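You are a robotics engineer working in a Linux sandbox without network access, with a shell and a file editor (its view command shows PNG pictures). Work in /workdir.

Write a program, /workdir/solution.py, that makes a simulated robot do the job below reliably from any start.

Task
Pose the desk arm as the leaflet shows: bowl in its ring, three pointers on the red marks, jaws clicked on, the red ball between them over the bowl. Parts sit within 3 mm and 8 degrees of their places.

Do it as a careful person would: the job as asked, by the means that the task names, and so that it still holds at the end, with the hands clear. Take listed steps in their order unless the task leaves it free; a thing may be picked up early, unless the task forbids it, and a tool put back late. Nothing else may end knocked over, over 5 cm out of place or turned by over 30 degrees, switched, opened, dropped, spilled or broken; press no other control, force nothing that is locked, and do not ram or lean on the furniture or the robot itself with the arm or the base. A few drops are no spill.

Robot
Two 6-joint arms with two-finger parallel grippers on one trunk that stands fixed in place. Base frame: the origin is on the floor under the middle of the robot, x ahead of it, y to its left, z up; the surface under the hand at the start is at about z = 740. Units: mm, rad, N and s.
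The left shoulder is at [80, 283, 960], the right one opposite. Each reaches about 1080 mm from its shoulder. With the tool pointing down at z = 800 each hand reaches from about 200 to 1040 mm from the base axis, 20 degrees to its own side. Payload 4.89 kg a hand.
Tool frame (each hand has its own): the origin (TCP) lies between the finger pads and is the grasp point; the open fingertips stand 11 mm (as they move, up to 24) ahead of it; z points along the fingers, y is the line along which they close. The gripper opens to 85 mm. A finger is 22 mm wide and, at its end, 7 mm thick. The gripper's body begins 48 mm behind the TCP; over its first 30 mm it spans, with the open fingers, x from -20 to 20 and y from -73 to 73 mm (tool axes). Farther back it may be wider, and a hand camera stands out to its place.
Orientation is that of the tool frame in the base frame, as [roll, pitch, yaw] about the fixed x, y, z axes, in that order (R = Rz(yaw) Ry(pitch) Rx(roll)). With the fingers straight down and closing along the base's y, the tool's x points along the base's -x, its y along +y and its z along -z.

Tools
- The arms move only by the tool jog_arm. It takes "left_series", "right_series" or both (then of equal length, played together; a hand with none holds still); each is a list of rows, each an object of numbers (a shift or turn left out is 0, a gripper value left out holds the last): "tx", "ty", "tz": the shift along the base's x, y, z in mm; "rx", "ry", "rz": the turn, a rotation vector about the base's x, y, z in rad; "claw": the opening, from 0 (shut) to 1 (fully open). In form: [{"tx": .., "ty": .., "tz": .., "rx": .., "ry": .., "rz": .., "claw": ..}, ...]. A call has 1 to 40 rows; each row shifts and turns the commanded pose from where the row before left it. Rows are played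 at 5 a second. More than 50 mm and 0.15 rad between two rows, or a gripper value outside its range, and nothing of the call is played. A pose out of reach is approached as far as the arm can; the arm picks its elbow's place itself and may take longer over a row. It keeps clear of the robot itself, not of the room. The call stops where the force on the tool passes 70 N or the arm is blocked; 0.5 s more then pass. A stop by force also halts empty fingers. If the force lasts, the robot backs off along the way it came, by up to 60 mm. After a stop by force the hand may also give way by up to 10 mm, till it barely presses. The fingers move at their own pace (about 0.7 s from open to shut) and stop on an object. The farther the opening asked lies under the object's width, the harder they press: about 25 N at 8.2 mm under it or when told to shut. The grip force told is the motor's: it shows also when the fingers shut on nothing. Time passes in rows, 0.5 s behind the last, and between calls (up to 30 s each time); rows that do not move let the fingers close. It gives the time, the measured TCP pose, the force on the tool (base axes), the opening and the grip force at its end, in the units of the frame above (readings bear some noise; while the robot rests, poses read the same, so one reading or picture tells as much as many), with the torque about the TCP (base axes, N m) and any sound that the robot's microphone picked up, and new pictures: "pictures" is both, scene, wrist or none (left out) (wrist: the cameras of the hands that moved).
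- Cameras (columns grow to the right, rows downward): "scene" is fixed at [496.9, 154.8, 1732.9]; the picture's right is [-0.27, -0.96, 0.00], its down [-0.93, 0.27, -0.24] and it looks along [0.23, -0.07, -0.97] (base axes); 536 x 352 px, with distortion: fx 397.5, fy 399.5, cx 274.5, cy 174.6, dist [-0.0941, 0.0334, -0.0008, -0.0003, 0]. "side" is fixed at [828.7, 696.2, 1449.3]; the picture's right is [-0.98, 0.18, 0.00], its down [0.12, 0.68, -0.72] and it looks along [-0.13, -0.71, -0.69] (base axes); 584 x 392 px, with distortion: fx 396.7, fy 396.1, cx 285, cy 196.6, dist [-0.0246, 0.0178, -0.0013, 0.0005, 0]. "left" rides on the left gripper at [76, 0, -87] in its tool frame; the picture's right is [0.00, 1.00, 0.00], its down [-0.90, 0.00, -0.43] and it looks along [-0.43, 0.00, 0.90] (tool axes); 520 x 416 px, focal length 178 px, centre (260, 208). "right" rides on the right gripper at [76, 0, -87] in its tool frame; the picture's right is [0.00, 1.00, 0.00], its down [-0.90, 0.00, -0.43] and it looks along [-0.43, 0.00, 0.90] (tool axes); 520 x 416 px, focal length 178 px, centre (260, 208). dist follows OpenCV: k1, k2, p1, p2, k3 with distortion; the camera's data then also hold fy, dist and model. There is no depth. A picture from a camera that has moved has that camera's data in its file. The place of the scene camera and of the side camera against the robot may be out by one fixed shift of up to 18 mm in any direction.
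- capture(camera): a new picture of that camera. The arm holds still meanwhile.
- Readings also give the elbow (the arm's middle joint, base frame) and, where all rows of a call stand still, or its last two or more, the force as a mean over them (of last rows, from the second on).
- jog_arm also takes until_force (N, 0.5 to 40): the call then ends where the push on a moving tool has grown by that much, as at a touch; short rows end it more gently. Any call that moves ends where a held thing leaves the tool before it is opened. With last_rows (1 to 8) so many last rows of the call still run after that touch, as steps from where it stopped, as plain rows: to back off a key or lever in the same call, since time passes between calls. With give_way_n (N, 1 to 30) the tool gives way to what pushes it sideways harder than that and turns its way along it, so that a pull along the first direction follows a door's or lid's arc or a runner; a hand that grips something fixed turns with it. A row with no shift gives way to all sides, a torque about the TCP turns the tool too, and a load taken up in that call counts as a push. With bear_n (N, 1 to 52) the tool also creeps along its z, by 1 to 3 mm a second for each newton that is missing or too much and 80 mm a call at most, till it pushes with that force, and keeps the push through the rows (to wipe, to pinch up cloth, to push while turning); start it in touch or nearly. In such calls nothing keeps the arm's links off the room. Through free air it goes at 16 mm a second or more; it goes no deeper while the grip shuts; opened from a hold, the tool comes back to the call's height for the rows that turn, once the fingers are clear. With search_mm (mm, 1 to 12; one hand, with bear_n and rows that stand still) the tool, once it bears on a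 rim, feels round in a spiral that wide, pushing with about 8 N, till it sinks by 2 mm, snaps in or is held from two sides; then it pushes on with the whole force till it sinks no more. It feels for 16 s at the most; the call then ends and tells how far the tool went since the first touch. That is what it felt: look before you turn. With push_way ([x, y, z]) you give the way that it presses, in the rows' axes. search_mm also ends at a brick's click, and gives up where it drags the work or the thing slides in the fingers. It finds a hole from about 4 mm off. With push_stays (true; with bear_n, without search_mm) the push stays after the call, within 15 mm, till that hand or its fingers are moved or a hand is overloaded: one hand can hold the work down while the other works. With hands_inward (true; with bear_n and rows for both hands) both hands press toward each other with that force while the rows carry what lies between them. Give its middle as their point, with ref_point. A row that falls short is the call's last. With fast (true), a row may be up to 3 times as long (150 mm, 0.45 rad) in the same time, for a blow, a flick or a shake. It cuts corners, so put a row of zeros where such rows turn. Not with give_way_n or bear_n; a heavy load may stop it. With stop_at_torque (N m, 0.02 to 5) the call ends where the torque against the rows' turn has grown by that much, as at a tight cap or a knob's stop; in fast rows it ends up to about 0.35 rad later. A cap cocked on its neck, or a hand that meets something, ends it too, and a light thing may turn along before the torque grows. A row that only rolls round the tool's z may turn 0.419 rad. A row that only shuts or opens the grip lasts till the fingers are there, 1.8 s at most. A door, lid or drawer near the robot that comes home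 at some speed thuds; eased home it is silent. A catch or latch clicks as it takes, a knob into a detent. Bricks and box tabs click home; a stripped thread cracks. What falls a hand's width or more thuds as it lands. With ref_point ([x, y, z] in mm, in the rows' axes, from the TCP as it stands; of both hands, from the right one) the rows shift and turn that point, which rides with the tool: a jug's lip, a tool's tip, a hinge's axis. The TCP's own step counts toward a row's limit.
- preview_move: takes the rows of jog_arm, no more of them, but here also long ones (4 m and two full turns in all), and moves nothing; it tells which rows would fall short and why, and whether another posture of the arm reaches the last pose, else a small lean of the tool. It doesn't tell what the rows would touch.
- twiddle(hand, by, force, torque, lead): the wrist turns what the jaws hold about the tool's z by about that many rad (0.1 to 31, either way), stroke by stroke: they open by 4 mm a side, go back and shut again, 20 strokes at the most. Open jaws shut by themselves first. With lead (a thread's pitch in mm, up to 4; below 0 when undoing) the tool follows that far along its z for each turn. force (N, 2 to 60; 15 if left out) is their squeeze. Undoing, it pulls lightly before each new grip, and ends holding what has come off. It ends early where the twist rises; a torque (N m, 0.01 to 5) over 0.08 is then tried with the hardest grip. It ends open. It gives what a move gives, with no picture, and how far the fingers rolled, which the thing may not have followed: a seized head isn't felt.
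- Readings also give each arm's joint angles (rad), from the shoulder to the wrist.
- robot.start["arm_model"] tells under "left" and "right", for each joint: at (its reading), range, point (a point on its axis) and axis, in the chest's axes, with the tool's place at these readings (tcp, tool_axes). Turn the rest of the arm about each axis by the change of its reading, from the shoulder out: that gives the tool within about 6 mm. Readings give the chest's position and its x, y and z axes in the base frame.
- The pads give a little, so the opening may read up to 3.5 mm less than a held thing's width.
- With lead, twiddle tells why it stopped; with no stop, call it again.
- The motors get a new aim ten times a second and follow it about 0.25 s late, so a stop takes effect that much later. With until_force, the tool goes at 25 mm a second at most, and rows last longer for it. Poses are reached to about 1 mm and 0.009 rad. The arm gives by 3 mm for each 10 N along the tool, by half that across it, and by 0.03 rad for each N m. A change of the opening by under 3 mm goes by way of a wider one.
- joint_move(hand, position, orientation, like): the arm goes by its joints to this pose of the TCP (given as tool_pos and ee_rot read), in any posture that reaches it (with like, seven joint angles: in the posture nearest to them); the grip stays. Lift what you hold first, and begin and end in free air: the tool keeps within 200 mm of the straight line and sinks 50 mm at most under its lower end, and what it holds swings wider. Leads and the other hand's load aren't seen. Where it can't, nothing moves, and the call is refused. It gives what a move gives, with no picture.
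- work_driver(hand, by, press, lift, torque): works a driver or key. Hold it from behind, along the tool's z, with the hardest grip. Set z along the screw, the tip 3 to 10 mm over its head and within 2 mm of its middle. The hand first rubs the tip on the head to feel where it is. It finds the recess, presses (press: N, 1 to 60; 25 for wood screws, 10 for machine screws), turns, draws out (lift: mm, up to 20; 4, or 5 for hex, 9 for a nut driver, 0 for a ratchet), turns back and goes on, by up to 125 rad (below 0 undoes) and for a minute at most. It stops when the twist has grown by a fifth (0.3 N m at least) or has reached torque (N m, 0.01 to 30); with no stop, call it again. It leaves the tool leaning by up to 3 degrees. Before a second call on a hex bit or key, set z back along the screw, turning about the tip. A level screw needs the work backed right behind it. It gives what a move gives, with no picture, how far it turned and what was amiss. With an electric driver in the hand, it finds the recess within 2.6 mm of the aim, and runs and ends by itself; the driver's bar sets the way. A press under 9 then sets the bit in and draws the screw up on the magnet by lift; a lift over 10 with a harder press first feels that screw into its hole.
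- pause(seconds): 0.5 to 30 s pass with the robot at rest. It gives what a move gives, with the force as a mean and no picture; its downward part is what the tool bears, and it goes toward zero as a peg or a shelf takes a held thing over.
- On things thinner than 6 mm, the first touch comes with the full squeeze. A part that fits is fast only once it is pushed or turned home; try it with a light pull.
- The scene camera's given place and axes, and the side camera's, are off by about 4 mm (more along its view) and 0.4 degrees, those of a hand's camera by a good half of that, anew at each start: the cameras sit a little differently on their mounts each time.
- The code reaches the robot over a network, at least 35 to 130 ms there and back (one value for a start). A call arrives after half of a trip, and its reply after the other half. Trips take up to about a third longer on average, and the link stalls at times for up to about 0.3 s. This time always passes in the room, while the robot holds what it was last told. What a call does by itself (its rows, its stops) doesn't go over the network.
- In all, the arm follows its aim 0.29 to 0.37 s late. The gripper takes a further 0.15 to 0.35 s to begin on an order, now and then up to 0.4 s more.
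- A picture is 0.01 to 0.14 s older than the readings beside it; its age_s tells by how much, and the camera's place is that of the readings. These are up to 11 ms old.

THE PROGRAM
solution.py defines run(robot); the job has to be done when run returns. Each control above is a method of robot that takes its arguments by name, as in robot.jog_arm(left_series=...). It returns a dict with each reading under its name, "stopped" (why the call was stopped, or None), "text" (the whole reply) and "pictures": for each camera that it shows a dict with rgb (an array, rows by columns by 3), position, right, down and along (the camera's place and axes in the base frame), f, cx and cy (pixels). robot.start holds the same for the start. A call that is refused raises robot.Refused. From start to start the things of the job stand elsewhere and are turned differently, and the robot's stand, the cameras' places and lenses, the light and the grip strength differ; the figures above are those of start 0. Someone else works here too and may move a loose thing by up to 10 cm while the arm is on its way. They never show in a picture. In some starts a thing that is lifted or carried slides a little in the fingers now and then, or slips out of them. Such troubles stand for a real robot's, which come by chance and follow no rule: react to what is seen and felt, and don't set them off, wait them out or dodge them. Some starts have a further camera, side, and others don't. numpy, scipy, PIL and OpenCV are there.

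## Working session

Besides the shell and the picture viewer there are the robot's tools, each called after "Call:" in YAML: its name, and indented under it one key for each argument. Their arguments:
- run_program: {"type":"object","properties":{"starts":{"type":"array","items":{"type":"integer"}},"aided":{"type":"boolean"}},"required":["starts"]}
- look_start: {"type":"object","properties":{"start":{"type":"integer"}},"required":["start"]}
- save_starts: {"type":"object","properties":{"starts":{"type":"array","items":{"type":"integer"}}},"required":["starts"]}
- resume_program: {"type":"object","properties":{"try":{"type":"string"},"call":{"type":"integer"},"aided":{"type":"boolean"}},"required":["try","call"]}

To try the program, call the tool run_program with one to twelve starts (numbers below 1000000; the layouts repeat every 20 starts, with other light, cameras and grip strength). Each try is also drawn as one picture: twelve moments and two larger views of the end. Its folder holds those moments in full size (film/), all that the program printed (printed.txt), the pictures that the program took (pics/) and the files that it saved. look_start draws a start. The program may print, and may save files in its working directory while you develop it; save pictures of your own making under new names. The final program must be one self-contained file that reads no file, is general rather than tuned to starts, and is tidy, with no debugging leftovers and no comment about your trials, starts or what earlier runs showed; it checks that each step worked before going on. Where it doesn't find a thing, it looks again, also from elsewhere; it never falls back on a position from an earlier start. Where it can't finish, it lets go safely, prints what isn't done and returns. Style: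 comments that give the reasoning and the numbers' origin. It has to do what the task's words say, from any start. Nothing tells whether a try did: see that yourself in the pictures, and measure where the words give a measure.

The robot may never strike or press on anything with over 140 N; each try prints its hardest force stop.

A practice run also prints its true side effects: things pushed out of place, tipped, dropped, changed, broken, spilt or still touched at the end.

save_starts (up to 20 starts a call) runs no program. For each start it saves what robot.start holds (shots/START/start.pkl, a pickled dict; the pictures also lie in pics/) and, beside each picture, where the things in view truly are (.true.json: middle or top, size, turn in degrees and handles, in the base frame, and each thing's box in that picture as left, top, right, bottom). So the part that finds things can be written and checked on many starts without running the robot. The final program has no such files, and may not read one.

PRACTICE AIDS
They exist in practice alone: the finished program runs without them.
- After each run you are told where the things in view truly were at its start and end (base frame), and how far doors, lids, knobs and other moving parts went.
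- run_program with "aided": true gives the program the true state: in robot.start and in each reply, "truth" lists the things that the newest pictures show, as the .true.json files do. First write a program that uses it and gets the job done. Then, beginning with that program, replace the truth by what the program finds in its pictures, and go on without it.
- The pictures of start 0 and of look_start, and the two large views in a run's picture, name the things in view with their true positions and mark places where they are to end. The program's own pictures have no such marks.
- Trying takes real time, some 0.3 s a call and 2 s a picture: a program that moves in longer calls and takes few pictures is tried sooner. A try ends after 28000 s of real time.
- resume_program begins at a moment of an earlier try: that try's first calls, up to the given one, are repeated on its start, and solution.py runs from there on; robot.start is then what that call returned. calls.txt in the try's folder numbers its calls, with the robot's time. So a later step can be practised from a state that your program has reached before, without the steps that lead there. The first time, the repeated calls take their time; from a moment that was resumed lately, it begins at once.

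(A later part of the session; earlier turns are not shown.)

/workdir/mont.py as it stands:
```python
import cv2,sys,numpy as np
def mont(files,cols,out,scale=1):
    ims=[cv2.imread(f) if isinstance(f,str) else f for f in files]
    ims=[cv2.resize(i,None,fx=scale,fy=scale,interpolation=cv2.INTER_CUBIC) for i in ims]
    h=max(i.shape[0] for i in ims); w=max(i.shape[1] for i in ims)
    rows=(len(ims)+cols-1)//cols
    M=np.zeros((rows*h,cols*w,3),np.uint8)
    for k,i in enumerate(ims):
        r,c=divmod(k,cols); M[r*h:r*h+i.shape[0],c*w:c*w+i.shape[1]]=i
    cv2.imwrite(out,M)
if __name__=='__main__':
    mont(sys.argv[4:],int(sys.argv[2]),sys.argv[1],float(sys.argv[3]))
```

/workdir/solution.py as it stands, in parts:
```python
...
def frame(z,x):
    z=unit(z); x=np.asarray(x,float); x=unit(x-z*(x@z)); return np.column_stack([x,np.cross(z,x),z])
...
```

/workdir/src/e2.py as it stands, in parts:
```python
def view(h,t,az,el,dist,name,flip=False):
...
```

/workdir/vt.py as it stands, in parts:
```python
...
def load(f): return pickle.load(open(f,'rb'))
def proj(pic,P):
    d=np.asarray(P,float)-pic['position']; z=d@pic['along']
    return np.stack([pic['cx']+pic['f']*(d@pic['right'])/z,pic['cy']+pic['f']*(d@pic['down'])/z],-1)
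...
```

View /workdir/v/m.png

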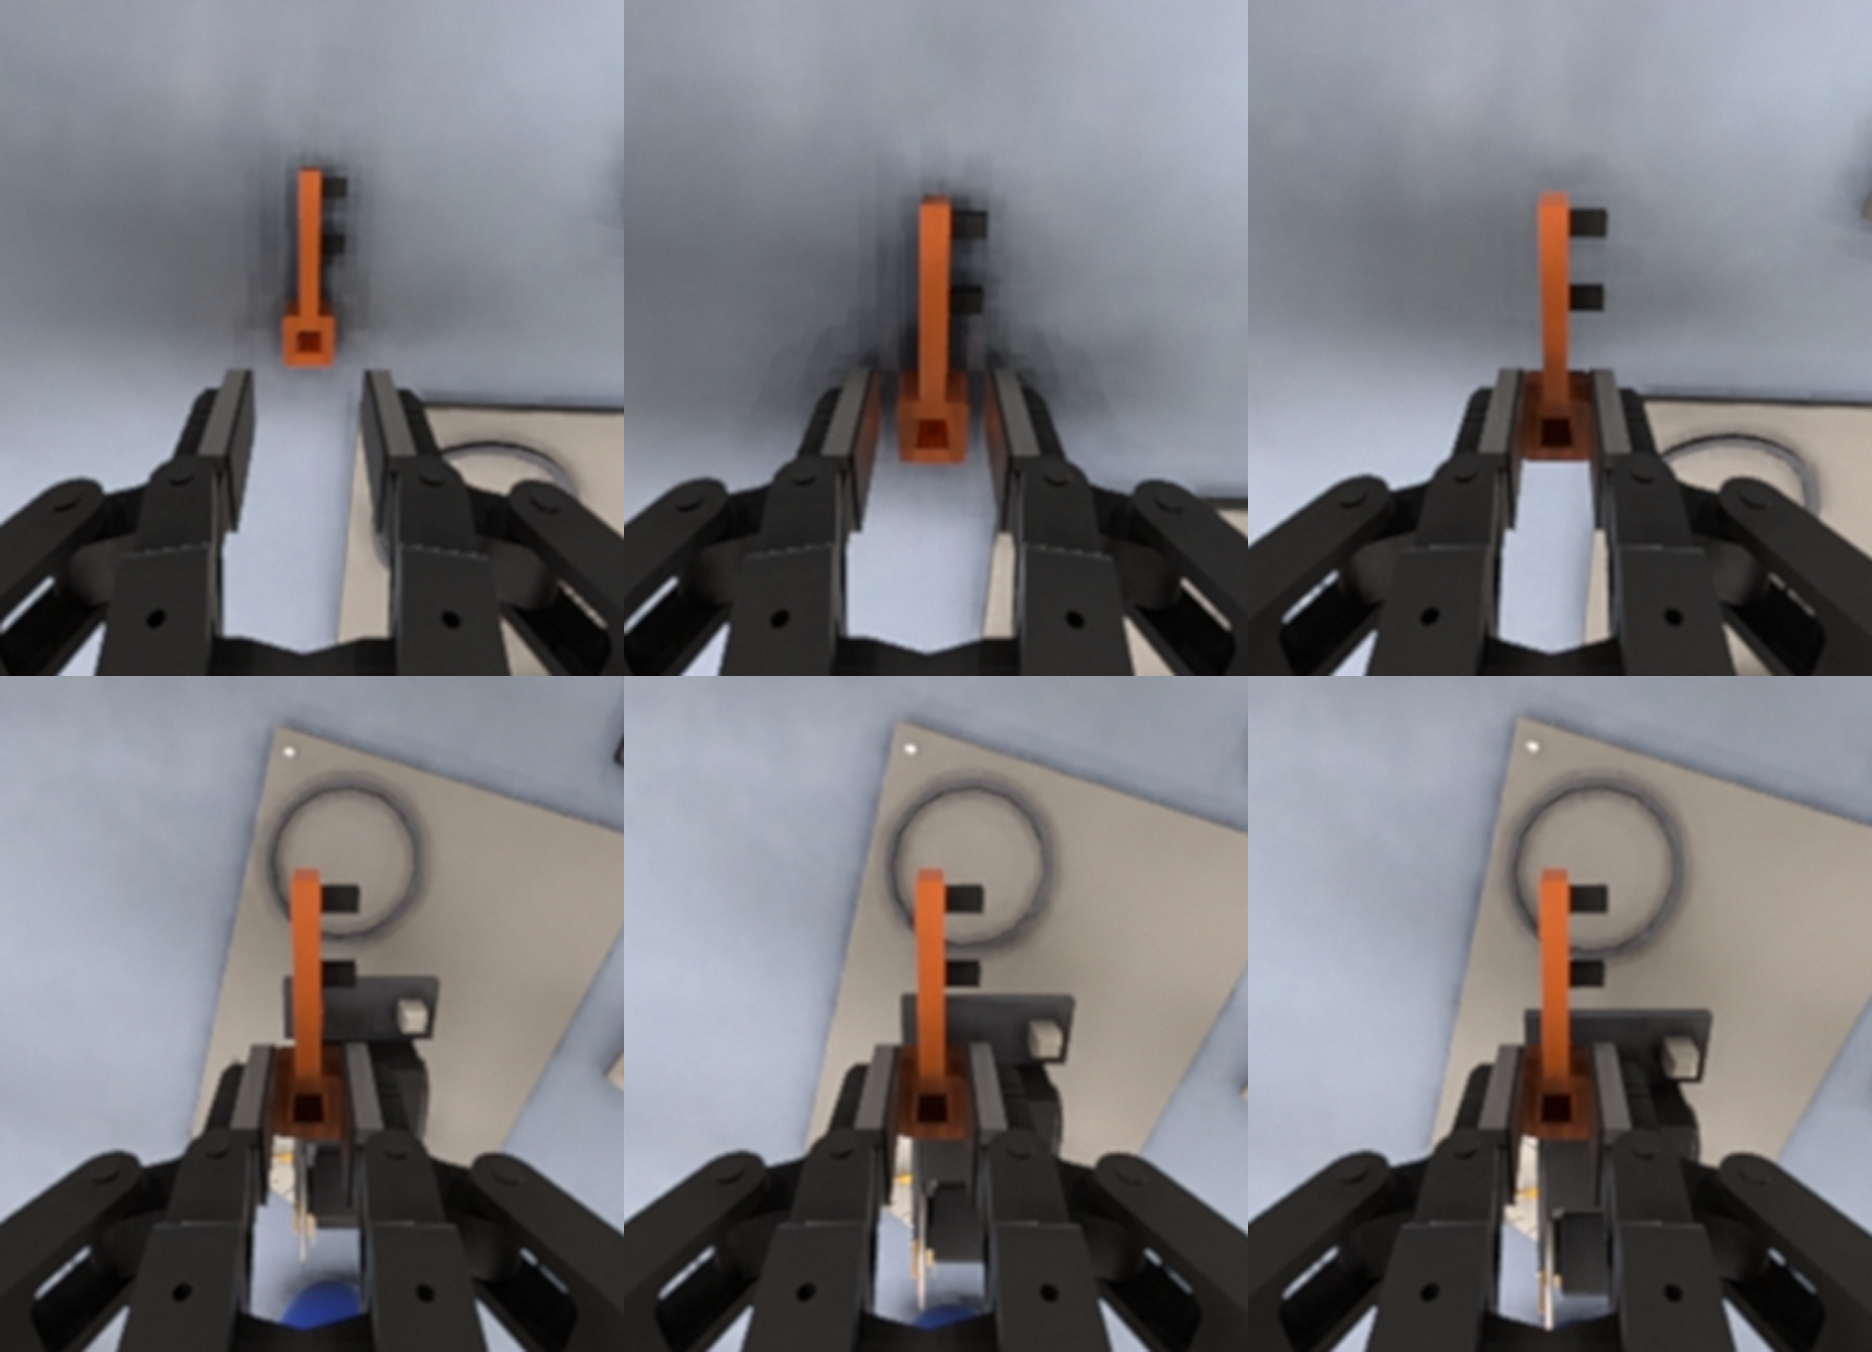

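```bash
cd /workdir
cat > src/a_head.py <<'E'
"""Pose the desk arm as its leaflet shows.

The steps keep the leaflet's order: bowl into its ring; upper arm, forearm and turntable to their red
marks; both jaws onto their posts; the red ball onto the jaws' pegs.

Things are found roughly by colour in pictures from the hand cameras, and then exactly by fitting the
edges of a solid model to those pictures. The same fit calibrates the cameras on the fixed board,
measures what the fingers hold, and checks each step. Lengths are in mm, angles in degrees, poses are
4x4 matrices in the base frame.
"""
import itertools

import cv2
import numpy as np
from scipy.spatial import ConvexHull, cKDTree
from scipy.spatial.transform import Rotation

X, Y, Z = np.eye(3)


class Trouble(Exception):
    """A step did not work out; the message says why."""


# ---------------------------------------------------------------- geometry

def unit(v):
    return np.asarray(v, float) / np.linalg.norm(v)


def shift(x=0.0, y=0.0, z=0.0):
    pose = np.eye(4)
    pose[:3, 3] = x, y, z
    return pose


def turn(axis, degrees=1.0):
    pose = np.eye(4)
    pose[:3, :3] = Rotation.from_rotvec(np.radians(degrees) * np.asarray(axis, float)).as_matrix()
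    return pose


def nudge(six):
    """A small change of pose: three shifts and a rotation vector in degrees."""
    return shift(*six[:3]) @ turn(six[3:])


def inverse(pose):
    return np.linalg.inv(pose)


def apply(pose, points):
    return np.asarray(points, float) @ pose[:3, :3].T + pose[:3, 3]


def heading(vector):
    return np.degrees(np.arctan2(vector[1], vector[0]))


def angle_between(a, b):
    return np.degrees(np.arccos(np.clip(unit(a) @ unit(b), -1, 1)))


def wrap(degrees):
    return (degrees + 180) % 360 - 180


def gap(a, b):
    """Distance and angle between two poses."""
    angle = Rotation.from_matrix(a[:3, :3] @ b[:3, :3].T).magnitude()
    return np.linalg.norm(a[:3, 3] - b[:3, 3]), np.degrees(angle)


E
cat > src/b_solid.py <<'E'
# ---------------------------------------------------------------- solid models

class Solid:
    """A convex piece of a part, given by its corners.

    edges: "all" (outline and creases), "outline", or "none" for a piece that only hides others.
    """

    def __init__(self, corners, edges="all"):
        self.corners = np.asarray(corners, float)
        self.edges = edges
        hull = ConvexHull(self.corners)
        self.faces = hull.equations
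        self.planes = np.unique(self.faces.round(5), axis=0)
        shared = [(f, g, k) for f, row in enumerate(hull.neighbors) for k, g in enumerate(row) if f < g]
        self.sides = np.array([(f, g) for f, g, _ in shared])
        self.ends = np.array([self.corners[np.delete(hull.simplices[f], k)] for f, _, k in shared])
        bend = np.prod(self.faces[self.sides, :3], axis=1).sum(1)
        self.crease = (bend < 0.5) & (edges == "all")

    def seen_edges(self, eye):
        facing = (self.faces[:, :3] @ eye + self.faces[:, 3] > 0)[self.sides].sum(1)
        return self.ends[((facing == 1) | (facing == 2) & self.crease) & (self.edges != "none")]

    def hides(self, eye, points):
        """Whether the lines from the eye to the points meet this piece, grown by a hair."""
        outside = self.planes[:, :3] @ eye + self.planes[:, 3] - 0.05
        rate = (points - eye) @ self.planes[:, :3].T + 1e-9
        cross = -outside / rate
        return np.where(rate < 0, cross, 0).max(1).clip(0) < np.where(rate > 0, cross, 1).min(1).clip(max=1)


def box(xs, ys, zs, edges="all"):
    return Solid(list(itertools.product(xs, ys, zs)), edges)


def circle(radius, centre=(0, 0), count=48):
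    angles = np.linspace(0, 2 * np.pi, count, endpoint=False)
    return np.asarray(centre) + radius * np.column_stack([np.cos(angles), np.sin(angles)])


def slab(outline, zs, edges="all"):
    """An outline in the x-y plane, drawn out along z."""
    return Solid([(x, y, z) for x, y in outline for z in zs], edges)


def cheek(outline, ys, edges="all"):
    """An outline in the x-z plane, drawn out along y."""
    return Solid([(x, y, z) for x, z in outline for y in ys], edges)


def wedge(angle, tip, foot, width):
    """The outline of a pointer or mark on a dial, with its tip and foot at these radii."""
    along = np.array([np.cos(np.radians(angle)), np.sin(np.radians(angle))])
    across = np.array([-along[1], along[0]]) * width / 2
    return [tip * along, foot * along + across, foot * along - across]


E
cat > src/d_fit.py <<'E'
# ---------------------------------------------------------------- pictures and model fits

class View:
    """One picture of a hand camera, with the hand's state at that moment."""

    def __init__(self, picture, tool, opening, mount):
        self.rgb = cv2.GaussianBlur(picture["rgb"].astype(np.float32), (0, 0), 0.6)
        self.focal = picture["f"]
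        # The given centre counts from the picture's corner, array indices from a pixel's middle.
        self.centre = np.array([picture["cx"], picture["cy"]]) - 0.5
        self.given = np.eye(4)
        self.given[:3] = np.column_stack([picture[k] for k in ("right", "down", "along", "position")])
        self.tool, self.gripper, self.mount = tool, gripper(opening), mount

    @property
    def camera(self):
        """The given camera pose with the hand's calibration applied."""
        return self.given @ nudge(self.mount)

    def project(self, points, camera=None):
        local = apply(inverse(self.camera if camera is None else camera), points)
        return self.centre + self.focal * local[..., :2] / np.maximum(local[..., 2:], 1e-3)

    def rays(self, pixels):
        flat = (np.asarray(pixels, float) - self.centre) / self.focal
        rays = np.concatenate([flat, np.ones_like(flat[..., :1])], -1) @ self.camera[:3, :3].T
        return rays / np.linalg.norm(rays, axis=-1, keepdims=True)

    def on_level(self, pixels, z):
        """Where the pixels' rays meet the level plane at height z."""
        eye, rays = self.camera[:3, 3], self.rays(pixels)
        return eye + rays * ((z - eye[2]) / rays[..., 2:])

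    def inside(self, pixels, margin=4):
        return ((pixels > margin) & (pixels < np.array(self.rgb.shape[1::-1]) - margin)).all(-1)

    def colours(self, pixels):
        return cv2.remap(self.rgb, pixels.astype(np.float32), None, cv2.INTER_CUBIC,
                         borderMode=cv2.BORDER_REPLICATE)


class Edges:
    """Points on the edges that a scene should show in a view, and where the picture has them.

    A scene is a list of (solids, pose). Only the first `fitted` entries give points; the rest, and
    the gripper, just hide them.
    """

    def __init__(self, view, camera, scene, fitted, reach):
        self.view = view
        pieces = [(k, solid, pose) for k, (solids, pose) in enumerate(scene + [(view.gripper, view.tool)])
                  for solid in solids]
        rows = [self.sample(view, camera, n, *piece) for n, piece in enumerate(pieces) if piece[0] < fitted]
        piece, self.part, self.local, world, self.normal = map(np.concatenate, zip(*rows))
        pixels = view.project(world, camera)
        keep = np.flatnonzero(view.inside(pixels))
        for n, (_, solid, pose) in enumerate(pieces):
            back = inverse(pose)
            keep = keep[(piece[keep] == n) | ~solid.hides(apply(back, camera[:3, 3]), apply(back, world[keep]))]
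        keep = keep[~self.crowded(pixels[keep], self.normal[keep])]
        self.part, self.local, self.normal = self.part[keep], self.local[keep], self.normal[keep]
        self.offset, self.weight = self.search(pixels[keep], reach)
        self.found = pixels[keep] + self.offset[:, None] * self.normal

    @staticmethod
    def sample(view, camera, number, part, solid, pose):
        """Points about 2.5 pixels apart along a piece's edges, with the edges' normals in the picture."""
        ends = solid.seen_edges(apply(inverse(pose), camera[:3, 3]))
        ends = ends[apply(inverse(camera) @ pose, ends)[..., 2].min(1) > 15]
        run = np.diff(view.project(apply(pose, ends), camera), axis=1)[:, 0]
        length = np.linalg.norm(run, axis=1) + 1e-9
        counts = np.minimum(length / 2.5 + 0.7, 150).astype(int)
        edge = np.repeat(np.arange(len(ends)), counts)
        share = (np.arange(len(edge)) - np.repeat(np.cumsum(counts) - counts, counts) + 0.5) / counts[edge]
        local = ends[edge, 0] + share[:, None] * (ends[edge, 1] - ends[edge, 0])
        normal = (run[:, ::-1] * [1, -1] / length[:, None])[edge]
        return np.full(len(edge), number), np.full(len(edge), part), local, apply(pose, local), normal

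    @staticmethod
    def crowded(pixels, normal):
        """Parallel edges under 3 pixels apart merge in a soft picture, so neither can be trusted."""
        crowd = np.zeros(len(pixels), bool)
        i, j = cKDTree(pixels).query_pairs(3.2, output_type="ndarray").T
        apart = np.abs(((pixels[i] - pixels[j]) * normal[i]).sum(1))
        near = (np.abs((normal[i] * normal[j]).sum(1)) > 0.9) & (apart > 0.8)
        crowd[i[near]] = crowd[j[near]] = True
        return crowd

    def search(self, pixels, reach):
        """The offset of the best colour step along each normal, and a weight for its contrast."""
        if not len(pixels):
            return np.zeros(0), np.zeros(0)
        steps = np.arange(-reach - 1, reach + 1.1, 0.5)
        line = pixels[:, None] + steps[:, None] * self.normal[:, None]
        along = self.normal[:, None, ::-1] * [1, -1]
        colours = sum(self.view.colours(line + k * along) for k in (-1, 0, 1)) / 3
        slope = np.linalg.norm(colours[:, 2:] - colours[:, :-2], axis=2)
        before, here, after = slope[:, :-2], slope[:, 1:-1], slope[:, 2:]
        peaks = np.where((here >= before) & (here > after), here, 0)
        best = np.argmax(np.sqrt(peaks) * np.exp(-(steps[2:-2] / reach) ** 2), axis=1)
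        before, here, after, peak = (a[np.arange(len(best)), best] for a in (before, here, after, peaks))
        fine = 0.25 * (after - before) / np.maximum(2 * here - before - after, 1e-6)
        # Grain and soft shadows give steps of up to 4 grey levels a pixel; from 16 on an edge is clear.
        return steps[2:-2][best] + fine.clip(-0.25, 0.25), ((peak - 4) / 12).clip(0, 1)

    def misses(self, camera, scene):
        """How far, in pixels, the scene's edges lie from those found."""
        poses = np.array([pose for _, pose in scene])[self.part]
        world = np.einsum("nij,nj->ni", poses[:, :3, :3], self.local) + poses[:, :3, 3]
        return ((self.view.project(world, camera) - self.found) * self.normal).sum(1)


def fit(views, scene, guess, spread, hiding=(), reaches=(6, 4, 2.5, 2, 2), camera=None):
    """Adjust the numbers `guess` till the edges of scene(numbers) lie on those in the views.

    spread is how far each number may plausibly be off, reaches how many pixels each round searches.
    With camera(view, numbers), the numbers may also move the cameras. Returns the numbers and the
    share of the model's edge points that found an edge within a pixel.
    """
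    guess, spread, hiding = np.array(guess, float), np.array(spread, float), list(hiding)
    camera = camera or (lambda view, numbers: view.camera)

    def look(numbers, reach):
        parts = scene(numbers)
        return [Edges(view, camera(view, numbers), parts + hiding, len(parts), reach) for view in views]

    def misses(numbers):
        parts = scene(numbers)
        return np.concatenate([e.misses(camera(e.view, numbers), parts) for e in edges])

    numbers = guess.copy()
    for reach in reaches:
        edges = look(numbers, reach)
        contrast = np.concatenate([e.weight for e in edges])
        miss = misses(numbers)
        slopes = np.column_stack([(misses(numbers + d) - miss) / 0.01 for d in 0.01 * np.eye(len(guess))])
        step = np.zeros(len(guess))
        for scale in (reach / 2, reach / 3, reach / 4, reach / 4):
            weight = contrast / (1 + ((miss + slopes @ step) / scale) ** 2) ** 2
            normal = slopes.T @ (weight[:, None] * slopes) + np.diag(spread ** -2)
            step = -np.linalg.solve(normal, slopes.T @ (weight * miss) + (numbers - guess) / spread ** 2)
        numbers += step
    hits = np.concatenate([(np.abs(e.offset) < 1) & (e.weight > 0.15) for e in look(numbers, 2)])
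    return numbers, hits.sum() / max(len(hits), 20)


E
cat > geo.py <<'E'
# offline: dimensions as parameters
for f in ('a_head','b_solid','d_fit'): exec(open(f'/workdir/src/{f}.py').read())
import pickle
np.set_printoptions(precision=2,suppress=True,linewidth=170)
def fingertip(opening): return 24.2-57*(1-np.sqrt(1-((opening/2-5.5)/57)**2))
def gripper(opening):
    tip,half=fingertip(opening),opening/2
    solids=[box((-38,38),(-45,45),(-140,-62),'none'),box((-21,21),(-40,40),(-70,-47),'none')]
    for s in (-1,1):
        solids.append(Solid([(x,s*y,z) for x in(-12.5,12.5) for y,z in((half-1,tip+1),(half+9,tip+1),(half+15,tip-22),(half+15,tip-38),(half-1,tip-38))],'none'))
        solids.append(Solid([(x,s*y,z) for x in(-21,21) for y,z in((half+1,tip-38),(half+35,tip-40),(78,-70),(60,-100),(3,-75))],'none'))
    return solids
def mkview(f,mount):
    p=pickle.load(open(f,'rb')); T=np.eye(4); T[:3,:3]=p['R']; T[:3,3]=p['p']; return View(p,T,p['opening'],mount)
def overlay(view,scene,camera=None,s=3,crop=None,fitted=None):
    camera=view.camera if camera is None else camera
    e=Edges(view,camera,scene,fitted or len(scene),2)
    im=cv2.resize((255*(view.rgb.clip(0,255)/255)**.7).astype(np.uint8)[...,::-1].copy(),None,fx=s,fy=s,interpolation=cv2.INTER_CUBIC)
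    px=e.found-e.offset[:,None]*e.normal
    for p,o,w in zip(px,e.offset,e.weight):
        c=(0,255,0) if abs(o)<.5 and w>.15 else (0,255,255) if abs(o)<1 and w>.15 else (0,0,255) if w>.15 else (255,0,255)
        cv2.circle(im,tuple(int(v) for v in ((p+.5)*s-.5)*16),16,c,-1,cv2.LINE_AA,4)
    if crop: im=im[crop[1]*s:crop[3]*s,crop[0]*s:crop[2]*s]
    return im
E
cat > t5.py <<'E'
exec(open('geo.py').read())
from mont import mont
D=dict(px0=-108,px1=128.5,py0=-72,py1=254,pz=8,rx=-51.8,ry=193.2,ro=47,ri=42,rz=13,dr=56,dz=33,mt=45,mf=55,mw=12,tr=30,tz=47,pt=47,pw=11,ptz=35.5,
 b2a=16,b2l=15,b2z=84,sr=32,sl0=15.1,sl1=17,ul0=17.5,ul1=21.5,ur=12,u1=100,b3a0=46,b3a1=114,b3l=17,b3z=14,el0=21.6,el1=23,fl0=23.2,fl1=26,f1=58,b4a0=37,b4a1=72,b4l=22,b4z=14,
 la=98,ll=29,lz=-8,lz0=-13,pa=85,pl=19,ph=4,pz1=4,qt=26,qw=11,kt=23,kf=31,kw=8)
def stad(a,b,r): return np.vstack([circle(r,(a,0),20),circle(r,(b,0),20)])
def models(d):
    g=type('G',(),d)
    board=[box((g.px0,g.px1),(g.py0,g.py1),(0,g.pz)),slab(circle(g.ro,(g.rx,g.ry)),(g.pz+.1,g.rz)),slab(circle(g.ri,(g.rx,g.ry)),(g.rz+.1,g.rz+.2)),
       slab(circle(g.dr),(g.dz-2,g.dz)),slab(wedge(195,g.mt,g.mf,g.mw),(g.dz+.1,g.dz+.2)),box((-30,30),(-30,30),(8.1,g.dz-2.1),'none')]
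    tt=[slab(circle(g.tr),(g.dz+.1,g.tz)),slab(wedge(90,g.pt,g.tr-1,g.pw),(g.dz+.5,g.ptz)),box((-g.b2a,g.b2a),(-g.b2l,g.b2l),(g.tz+.1,g.b2z)),cheek(circle(g.sr,(0,70)),(g.sl0,g.sl1)),
       cheek(np.array(wedge(135,g.kt,g.kf,g.kw))+[0,70],(g.sl1+.1,g.sl1+.2))]
    ua=[cheek(stad(0,g.u1,g.ur),(s*g.ul0,s*g.ul1)) for s in(1,-1)]+[box((g.b3a0,g.b3a1),(-g.b3l,g.b3l),(-g.b3z,g.b3z)),cheek(circle(g.sr,(100,0)),(g.el0,g.el1)),cheek(wedge(90,g.qt,g.ur,g.qw),(g.ul0+.5,g.ul1-.5)),
       cheek(np.array(wedge(45,g.kt,g.kf,g.kw))+[100,0],(g.el1+.1,g.el1+.2))]
    fa=[cheek(stad(0,g.f1,g.ur),(s*g.fl0,s*g.fl1)) for s in(1,-1)]+[box((g.b4a0,g.b4a1),(-g.b4l,g.b4l),(-g.b4z,g.b4z)),box((g.b4a1+.1,g.la),(-g.ll,g.ll),(g.lz0,g.lz)),cheek(wedge(90,g.qt,g.ur,g.qw),(g.fl0+.3,g.fl1-.3))]+\
       [box((g.pa-g.ph,g.pa+g.ph),(s*g.pl-g.ph,s*g.pl+g.ph),(g.lz+.1,g.pz1),'outline') for s in(1,-1)]
    return board,tt,ua,fa
def poses(b,j):
    B=shift(*b[:3])@turn(Z,b[3]); T=B@turn(Z,90+j[0]); U=T@shift(z=70)@turn(Y,-j[1]); F=U@shift(100)@turn(Y,j[2]); return [B,T,U,F]
if __name__=='__main__':
    m=np.zeros(6); names='a0 a1 a2 a3 a4 a5 a6 a7 ring'.split()
    V=[mkview(f'runs/004_start7/{k}.pkl',m) for k in names]
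    M=models(D)
    x,q=fit(V,lambda n:list(zip(M,poses(n[6:10],[-30,0,0]))),[0]*6+[665,-5,740,0],[3]*3+[.5]*3+[5,5,2,1],camera=lambda v,n:v.given@nudge(n[:6]))
    print(x,q); m[:]=x[:6]
    mont([overlay(V[i],list(zip(M,poses(x[6:],[-30,0,0]))),s=2,crop=(30,0,490,260)) for i in (1,3,4,5,6,7)],2,'v/m.png')
E
time python3 t5.py
```

```text
[ -0.03  -0.09   0.08  -0.15  -0.05   0.02 665.71  -5.07 740.31   0.12] 0.6142930066360388
real	0m5.631s
user	0m5.142s
sys	0m0.339s
```

View /workdir/v/m.png

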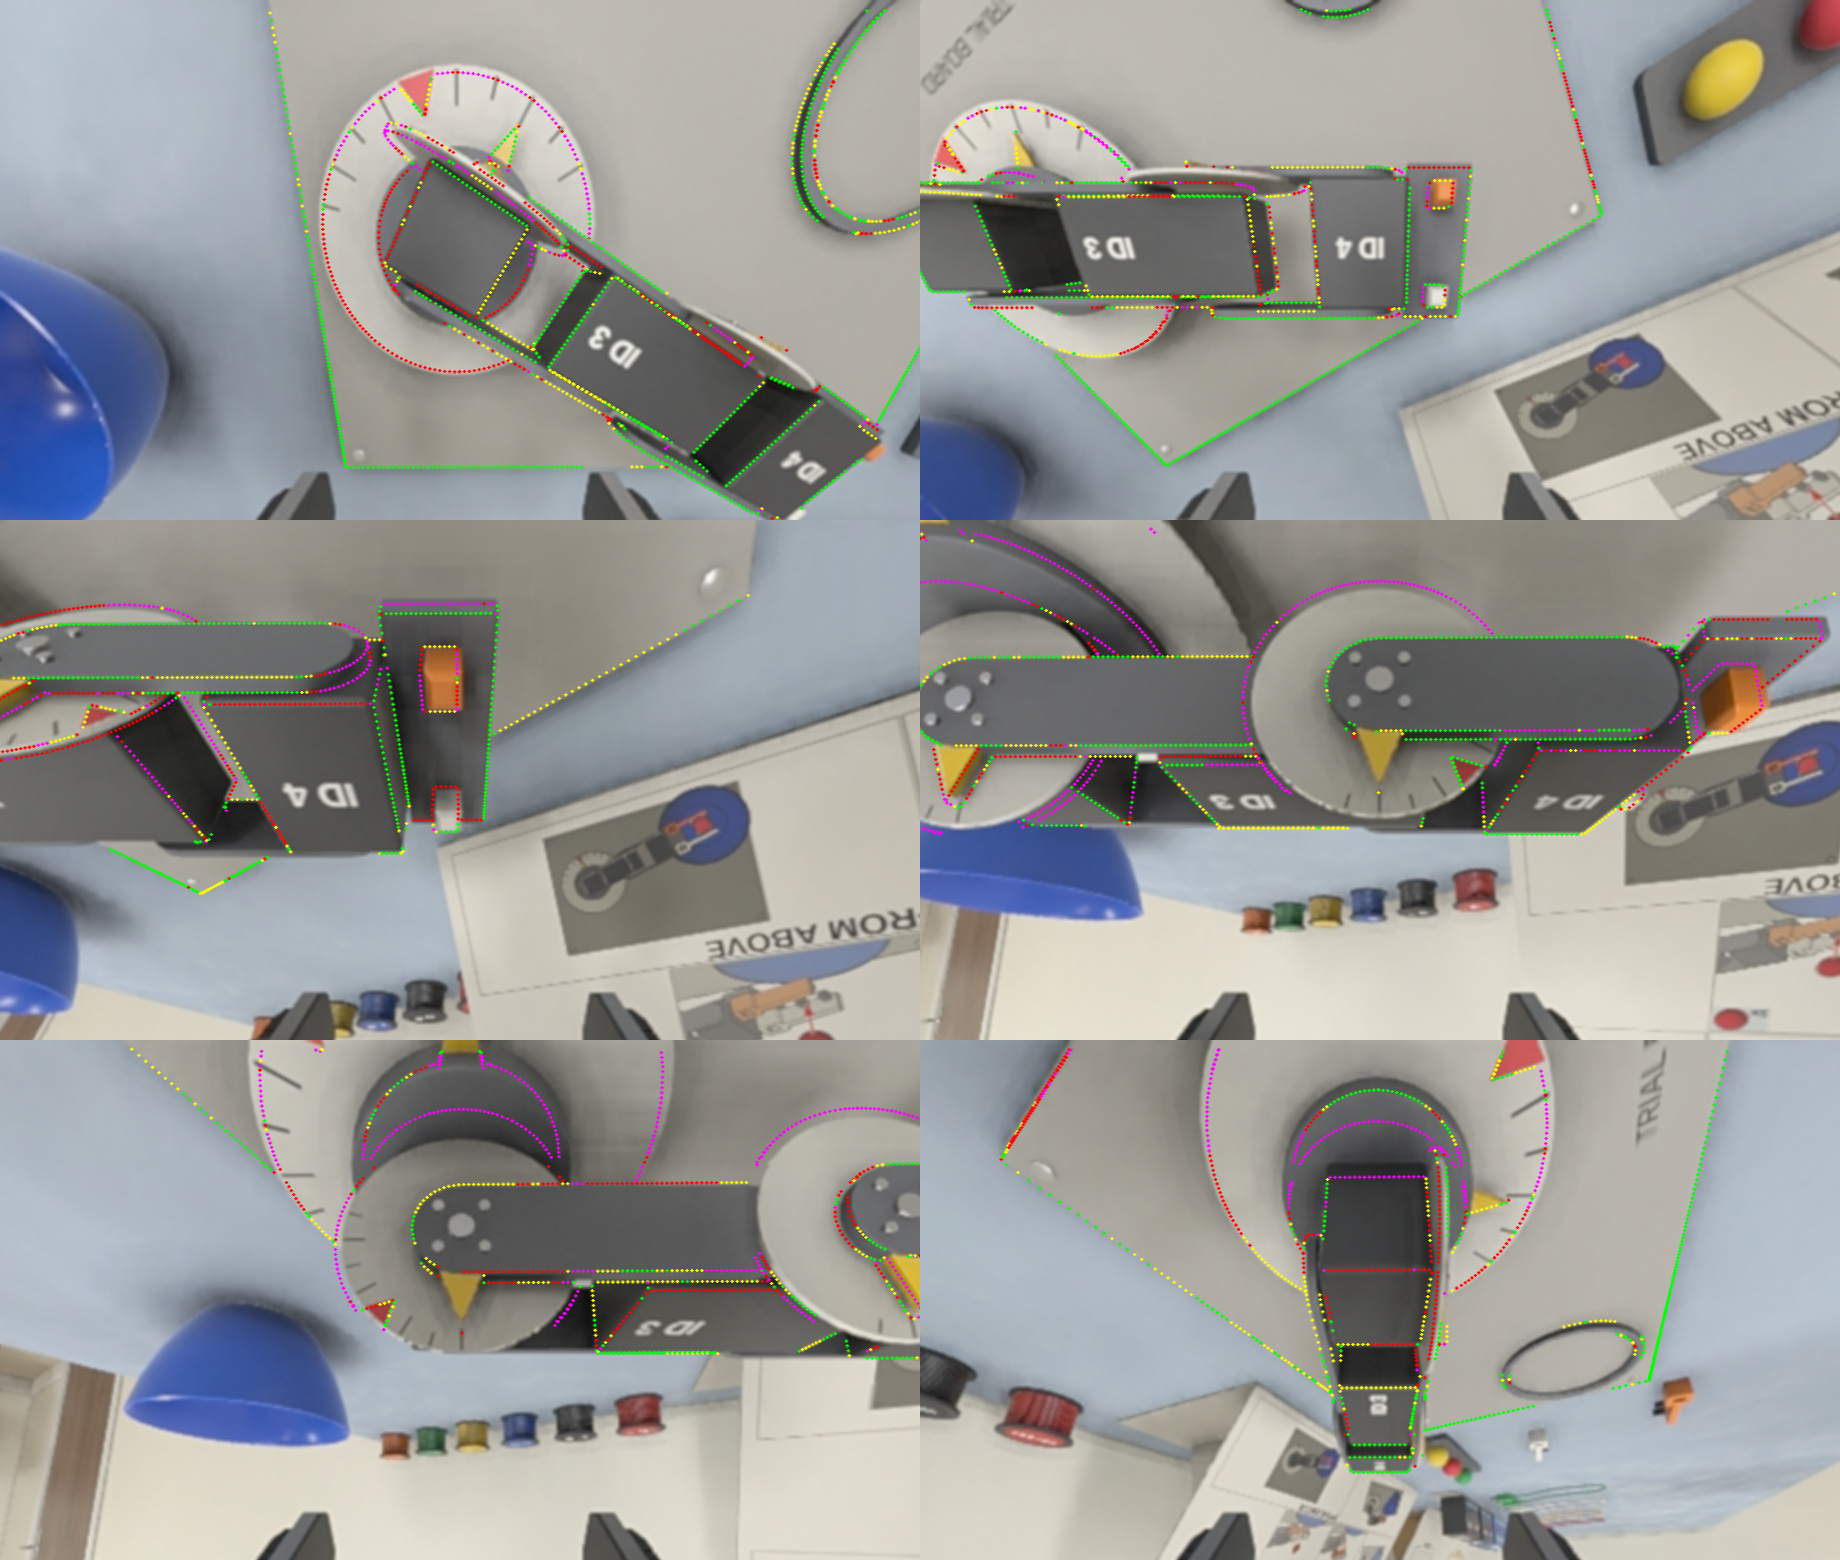

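```bash
cd /workdir; cat >> geo.py <<'E'
class Lazy:
    on=False
_S=Solid
def Solid(c,edges='all'):
    if Lazy.on:
        o=Lazy(); o.corners=np.asarray(c,float); return o
    return _S(c,edges)
def dimfit(groups,models,D,keys,x0,spread,reaches=(6,4,3,2.5,2,2),dspread=3):
    """groups: list of (view, camera(x), poses(x) -> list of (model index, pose), nfitted)"""
    D=dict(D); D0=dict(D); x=np.array(x0,float); x0=x.copy(); nx=len(x)
    sp=np.r_[spread,[dspread]*len(keys)]
    for reach in reaches:
        M=models(D); data=[]
        for v,cam,ps,nf in groups:
            P=ps(x); ent=[(k,m,i) for k,(m,_) in enumerate(P) for i in range(len(M[m]))]
            sc=[([M[m][i]],P[k][1]) for k,m,i in ent]
            e=Edges(v,cam(x),sc,sum(k<nf for k,_,_ in ent),reach); idx=np.zeros((len(e.part),2),int); t=np.zeros(len(e.part))
            for n in np.unique(e.part):
                s=sc[n][0][0]; sel=np.flatnonzero(e.part==n); a=s.ends[:,0]; d=s.ends[:,1]-a
                tt=(((e.local[sel,None]-a)*d).sum(2)/(d*d).sum(1)).clip(0,1); dist=np.linalg.norm(a+tt[...,None]*d-e.local[sel,None],axis=2); b=dist.argmin(1)
                t[sel]=tt[np.arange(len(b)),b]
                idx[sel]=np.linalg.norm(s.ends[b][:,:,None]-s.corners,axis=3).argmin(2)
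            data.append((e,ent,idx,t))
        def res(y):
            Lazy.on=True; M=models(dict(D,**dict(zip(keys,y[nx:])))); Lazy.on=False; out=[]
            for (v,cam,ps,nf),(e,ent,idx,t) in zip(groups,data):
                P=ps(y[:nx]); W=np.zeros((len(t),3))
                for n in np.unique(e.part):
                    k,m,i=ent[n]; sel=e.part==n; c=M[m][i].corners
                    W[sel]=apply(P[k][1],c[idx[sel,0]]*(1-t[sel,None])+c[idx[sel,1]]*t[sel,None])
                out.append(((v.project(W,cam(y[:nx]))-e.found)*e.normal).sum(1))
            return np.concatenate(out)
        y=np.r_[x,[D[k] for k in keys]]; y0=np.r_[x0,[D0[k] for k in keys]]
        r=res(y); J=np.column_stack([(res(y+d)-r)/.01 for d in .01*np.eye(len(y))]); c=np.concatenate([d[0].weight for d in data]); st=np.zeros(len(y))
        for sc in (reach/2,reach/3,reach/4,reach/4,reach/4):
            w=c/(1+((r+J@st)/sc)**2)**2; N=J.T@(w[:,None]*J)+np.diag(sp**-2.); st=-np.linalg.solve(N,J.T@(w*r)+(y-y0)/sp**2)
        y=y+st; x=y[:nx]; D.update(zip(keys,y[nx:])); print(reach,'hit',np.mean((np.abs(r+J@st)<.5)&(c>.15)).round(3),'med',np.median(np.abs(r+J@st)[c>.5]).round(3))
    sd=np.sqrt(np.diag(np.linalg.inv(N)))[nx:]
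    print(x); print(', '.join(f'{k}={D[k]:.2f}'+('?' if s>.6 else '') for k,s in zip(keys,sd)))
    return x,D
E
cat > t6.py <<'E'
__name__='x'; exec(open('t5.py').read())
D.update(dr=58,tr=32,tz=41,sr=30,f1=55,pz1=6,la=99,b2a=17,b3z=13.5,b4z=13.5,b2z=83.5,ph=4.4)
m=np.zeros(6); names='a0 a1 a2 a3 a4 a5 a6 a7 ring j0 j1'.split()
V=[mkview(f'runs/004_start7/{k}.pkl',m) for k in names]
G=[(v,lambda n,v=v:v.given@nudge(n[:6]),lambda n:list(enumerate(poses([665,-5,740,0],[-30,0,0]))),4) for v in V]
x,D=dimfit(G,models,D,[k for k in D if k not in('u1',)],[0]*6,[3]*3+[.5]*3)
m[:]=x; M=models(D); pickle.dump(D,open('D1.pkl','wb'))
mont([overlay(V[i],list(zip(M,poses([665,-5,740,0],[-30,0,0]))),s=2,crop=(30,0,490,240)) for i in (1,3,4,5)],2,'v/m.png')
E
time python3 t6.py
```

```text
6 hit 0.523 med 0.461
4 hit 0.607 med 0.37
3 hit 0.629 med 0.332
2.5 hit 0.629 med 0.322
2 hit 0.631 med 0.303
2 hit 0.629 med 0.306
[-0.09 -0.94  0.51 -0.24 -0.11 -0.07]
px0=-107.56, px1=128.93, py0=-72.27, py1=252.31, pz=7.66, rx=-51.31, ry=192.26, ro=47.68, ri=41.24, rz=11.70, dr=57.96, dz=31.90, mt=43.79, mf=55.90, mw=12.56, tr=32.77, tz=39.79, pt=45.85, pw=8.60, ptz=36.50, b2a=16.26, b2l=15.63, b2z=83.75, sr=29.85, sl0=16.35, sl1=17.10, ul0=17.83, ul1=20.73, ur=11.84, b3a0=45.56, b3a1=113.76, b3l=17.81, b3z=13.40, el0=20.98, el1=22.31, fl0=22.89, fl1=25.76, f1=55.35, b4a0=36.72, b4a1=72.13, b4l=22.32, b4z=13.40, la=98.06, ll=30.07, lz=-7.50, lz0=-12.09, pa=86.13, pl=18.99, ph=3.93, pz1=3.70, qt=23.99, qw=10.10, kt=22.74, kf=30.59, kw=8.32
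real	0m17.227s
user	0m17.397s
sys	0m0.197s
```

View /workdir/v/m.png

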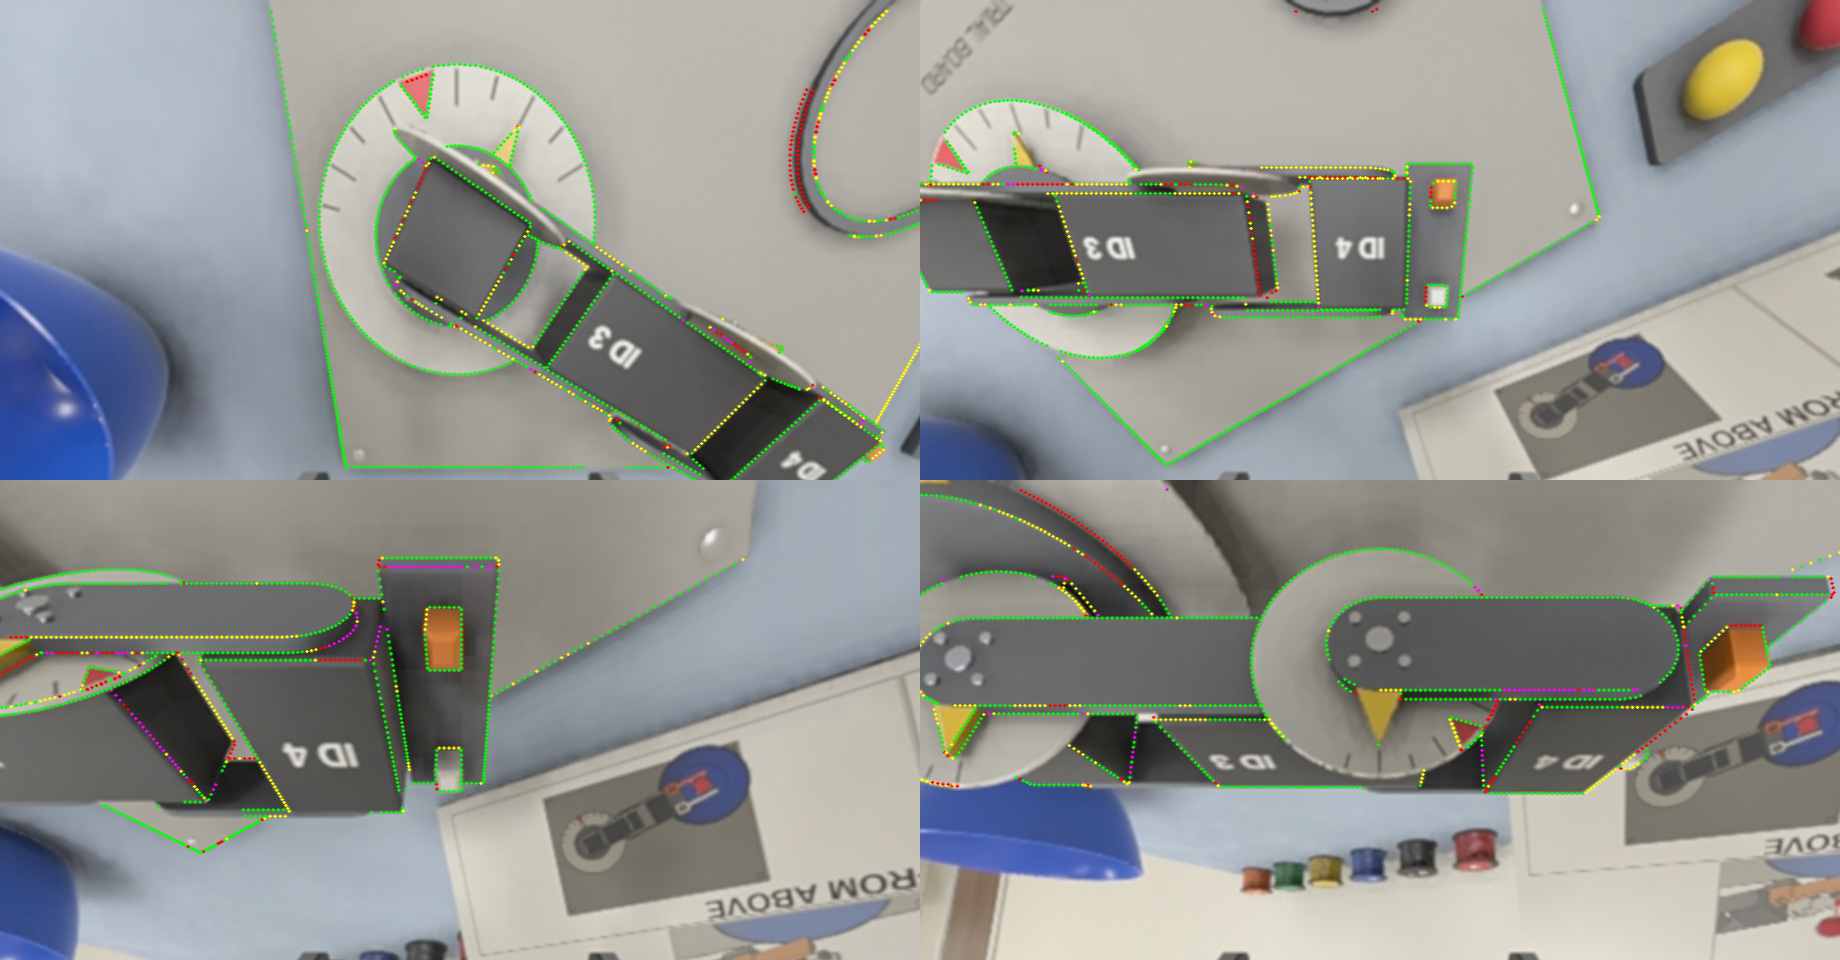

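```bash
cd /workdir; cat > src/f_hand.py <<'E'
# ---------------------------------------------------------------- the robot's hands

DOWN = turn(Y, 180)            # fingers down, closing along y, the camera on the robot's side
CAMERA = (76, 0, -87)          # the hand camera in the tool frame
FULL_OPENING = 85
SHIFTS, TURNS = ("tx", "ty", "tz"), ("rx", "ry", "rz")


def tool_pose(point, yaw=0.0, lean=0.0):
    """Fingers down at a point, the camera looking along yaw; lean tips the fingers that way too."""
    return shift(*point) @ turn(Z, yaw) @ turn(Y, -lean) @ DOWN


def viewpoint(target, yaw, lean, distance):
    """The tool pose whose camera is `distance` from the target and has it clear of the fingers."""
    return tool_pose(target, yaw, lean) @ shift(z=-distance) @ shift(*np.negative(CAMERA))


class Link:
    """The robot, and its latest reply."""

    def __init__(self, robot):
        self.robot, self.reply = robot, robot.start

    def call(self, control, **arguments):
        try:
            self.reply = getattr(self.robot, control)(**arguments)
        except self.robot.Refused as refusal:
            raise Trouble(f"{control} was refused: {refusal}") from None
        return self.reply


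class Hand:
    def __init__(self, link, side):
        self.link, self.side = link, side
        self.sign = 1 if side == "left" else -1
        self.mount = np.zeros(6)       # the camera's calibration, shared with all its views

    def reading(self, name):
        return np.array(self.link.reply[f"{self.side}_{name}"], float)

    @property
    def pose(self):
        pose = shift(*self.reading("tool_pos"))
        pose[:3, :3] = Rotation.from_euler("xyz", self.reading("ee_rot")).as_matrix()
        return pose

    @property
    def opening(self):
        return float(self.reading("opening"))

    def yaw(self, pose):
        """The wrist's roll, counted without passing its stop; the arms point about 20 degrees inward."""
        middle = -20 * self.sign
        return middle + wrap(heading((pose @ inverse(DOWN))[:2, :2].ravel() @ [[1, 0], [0, -1], [0, 1], [1, 0]]) - middle)

    def rows(self, start, goal, step, degrees=7.5):
        """A straight way in rows of at most `step` mm and `degrees`."""
        roll = self.yaw(goal) - self.yaw(start)
        first = Rotation.from_matrix(start[:3, :3])
        rest = (Rotation.from_matrix((turn(Z, -roll) @ goal)[:3, :3]) * first.inv()).as_rotvec()
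        way = goal[:3, 3] - start[:3, 3]
        count = 1 + int(max(np.linalg.norm(way) / step, (abs(roll) + np.degrees(np.linalg.norm(rest))) / degrees))
        stages = [Rotation.from_rotvec(Z * np.radians(roll) * t) * Rotation.from_rotvec(rest * t)
                  for t in np.linspace(0, 1, count + 1)]
        return [dict(zip(SHIFTS + TURNS, map(float, np.r_[way / count, (b * a.inv()).as_rotvec()])))
                for a, b in zip(stages, stages[1:])]

    def play(self, rows, **options):
        """Play rows, and two still ones so that the readings are settled. Returns the last reply."""
        rows = rows + [{}, {}]
        for first in range(0, len(rows), 40):
            reply = self.link.call("jog_arm", **{f"{self.side}_series": rows[first:first + 40]}, **options)
            if reply["stopped"]:
                break
        return reply

    def move(self, *poses, opening=None, step=40, degrees=7.5):
        """Go straight from pose to pose."""
        rows = [row for a, b in zip((self.pose,) + poses, poses) for row in self.rows(a, b, step, degrees)]
        if opening is not None:
            rows[0]["claw"] = opening / FULL_OPENING
        stopped = self.play(rows)["stopped"]
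        distance, angle = gap(self.pose, poses[-1])
        if stopped or distance > 12 or angle > 5:
            raise Trouble(f"the {self.side} hand fell {distance:.0f} mm short: {stopped or 'out of reach'}")

    def settle(self, pose, within=0.4):
        """Take out the millimetre or so that friction in the robot's joints leaves after a move."""
        for _ in range(5):
            miss = pose[:3, 3] - self.pose[:3, 3]
            if np.linalg.norm(miss) < within:
                return
            self.play([dict(zip(SHIFTS, map(float, 0.7 * miss)))])

    def route(self, goal, height):
        """Up, across at no less than this height, and down."""
        return [shift(z=max(0, height - pose[2, 3])) @ pose for pose in (self.pose, goal)] + [goal]

    def reaches(self, *poses):
        rows = [row for a, b in zip((self.pose,) + poses, poses) for row in self.rows(a, b, 400, 60)]
        return "every row is in reach" in self.link.robot.preview_move(**{f"{self.side}_series": rows})["text"]

    def grip(self, opening):
        """Open to this width, or with 0 squeeze. Returns the width that the fingers stopped at."""
        self.play([{"claw": opening / FULL_OPENING}])
        return self.opening

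    def look(self):
        picture = self.link.call("capture", camera=self.side)["pictures"][self.side]
        return View(picture, self.pose, self.opening, self.mount)


E
cat > src/dbg.py <<'E'
import pickle
np.set_printoptions(precision=2, suppress=True, linewidth=170)
def dump(h,name):
    pic=h.link.robot.capture(camera=h.side)['pictures'][h.side]
    pickle.dump(dict(pic,p=h.pose[:3,3],R=h.pose[:3,:3],opening=h.opening,side=h.side),open(name+'.pkl','wb'))
def truth(out,name):
    return next((t for t in out['truth'] if t['name']==name),None)
E
cat > src/e6.py <<'E'
def run(robot):
    link=Link(robot); L,R=Hand(link,'left'),Hand(link,'right')
    o=robot.capture(camera='scene'); print(o.keys())
    P=np.array(truth(robot.start,'arm turntable')['pivot']); P[2]=740
    park={h:tool_pose((430,h.sign*450,1020)) for h in (L,R)}
    for h in (L,R): h.move(park[h])
    k=0
    def shot(h,t,yaw,lean,d,name):
        g=viewpoint(t,yaw,lean,d); r=h.route(g,920)
        if h.reaches(*r): h.move(*r); dump(h,name)
        else: print(name,robot.preview_move(**{h.side+'_series':h.rows(h.pose,g,400,60)}))
    for h in (R,L):
        s=h.side[0]
        shot(h,(700,h.sign*150,740),0,25,450,s+'ov')
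        for yaw in (-120,-60,0,60,120):
            shot(h,P+[10,90,30],yaw,20 if abs(yaw)<100 else 0,230,f'{s}b{yaw}')
            shot(h,P+[70,120,75],yaw,35 if abs(yaw)<100 else 0,140,f'{s}c{yaw}')
        shot(h,P+[-52,193,10],0,0,170,s+'ring')
        if h is R:
            B=np.array(truth(robot.start,'target bowl')['centre'])
            for yaw,lean in ((0,0),(0,30),(80,30),(-80,50)): shot(h,B,yaw,lean,200,f'w{yaw}_{lean}')
        else:
            for n in ('orange jaw','white jaw','red trial ball'):
                B=np.array(truth(robot.start,n)['centre'])
                for yaw,lean in ((0,0),(-90,0),(0,35),(-90,35),(90,20)): shot(h,B,yaw,lean,135,f'{n[0]}j{yaw}_{lean}')
        h.move(*h.route(park[h],950))
E
sed -n '/^def fingertip/,/return solids/p' geo.py > src/c_tmp.py
cat src/{a_head,b_solid,c_tmp,d_fit,f_hand,dbg,e6}.py > solution.py
```

```text
(no output)
```

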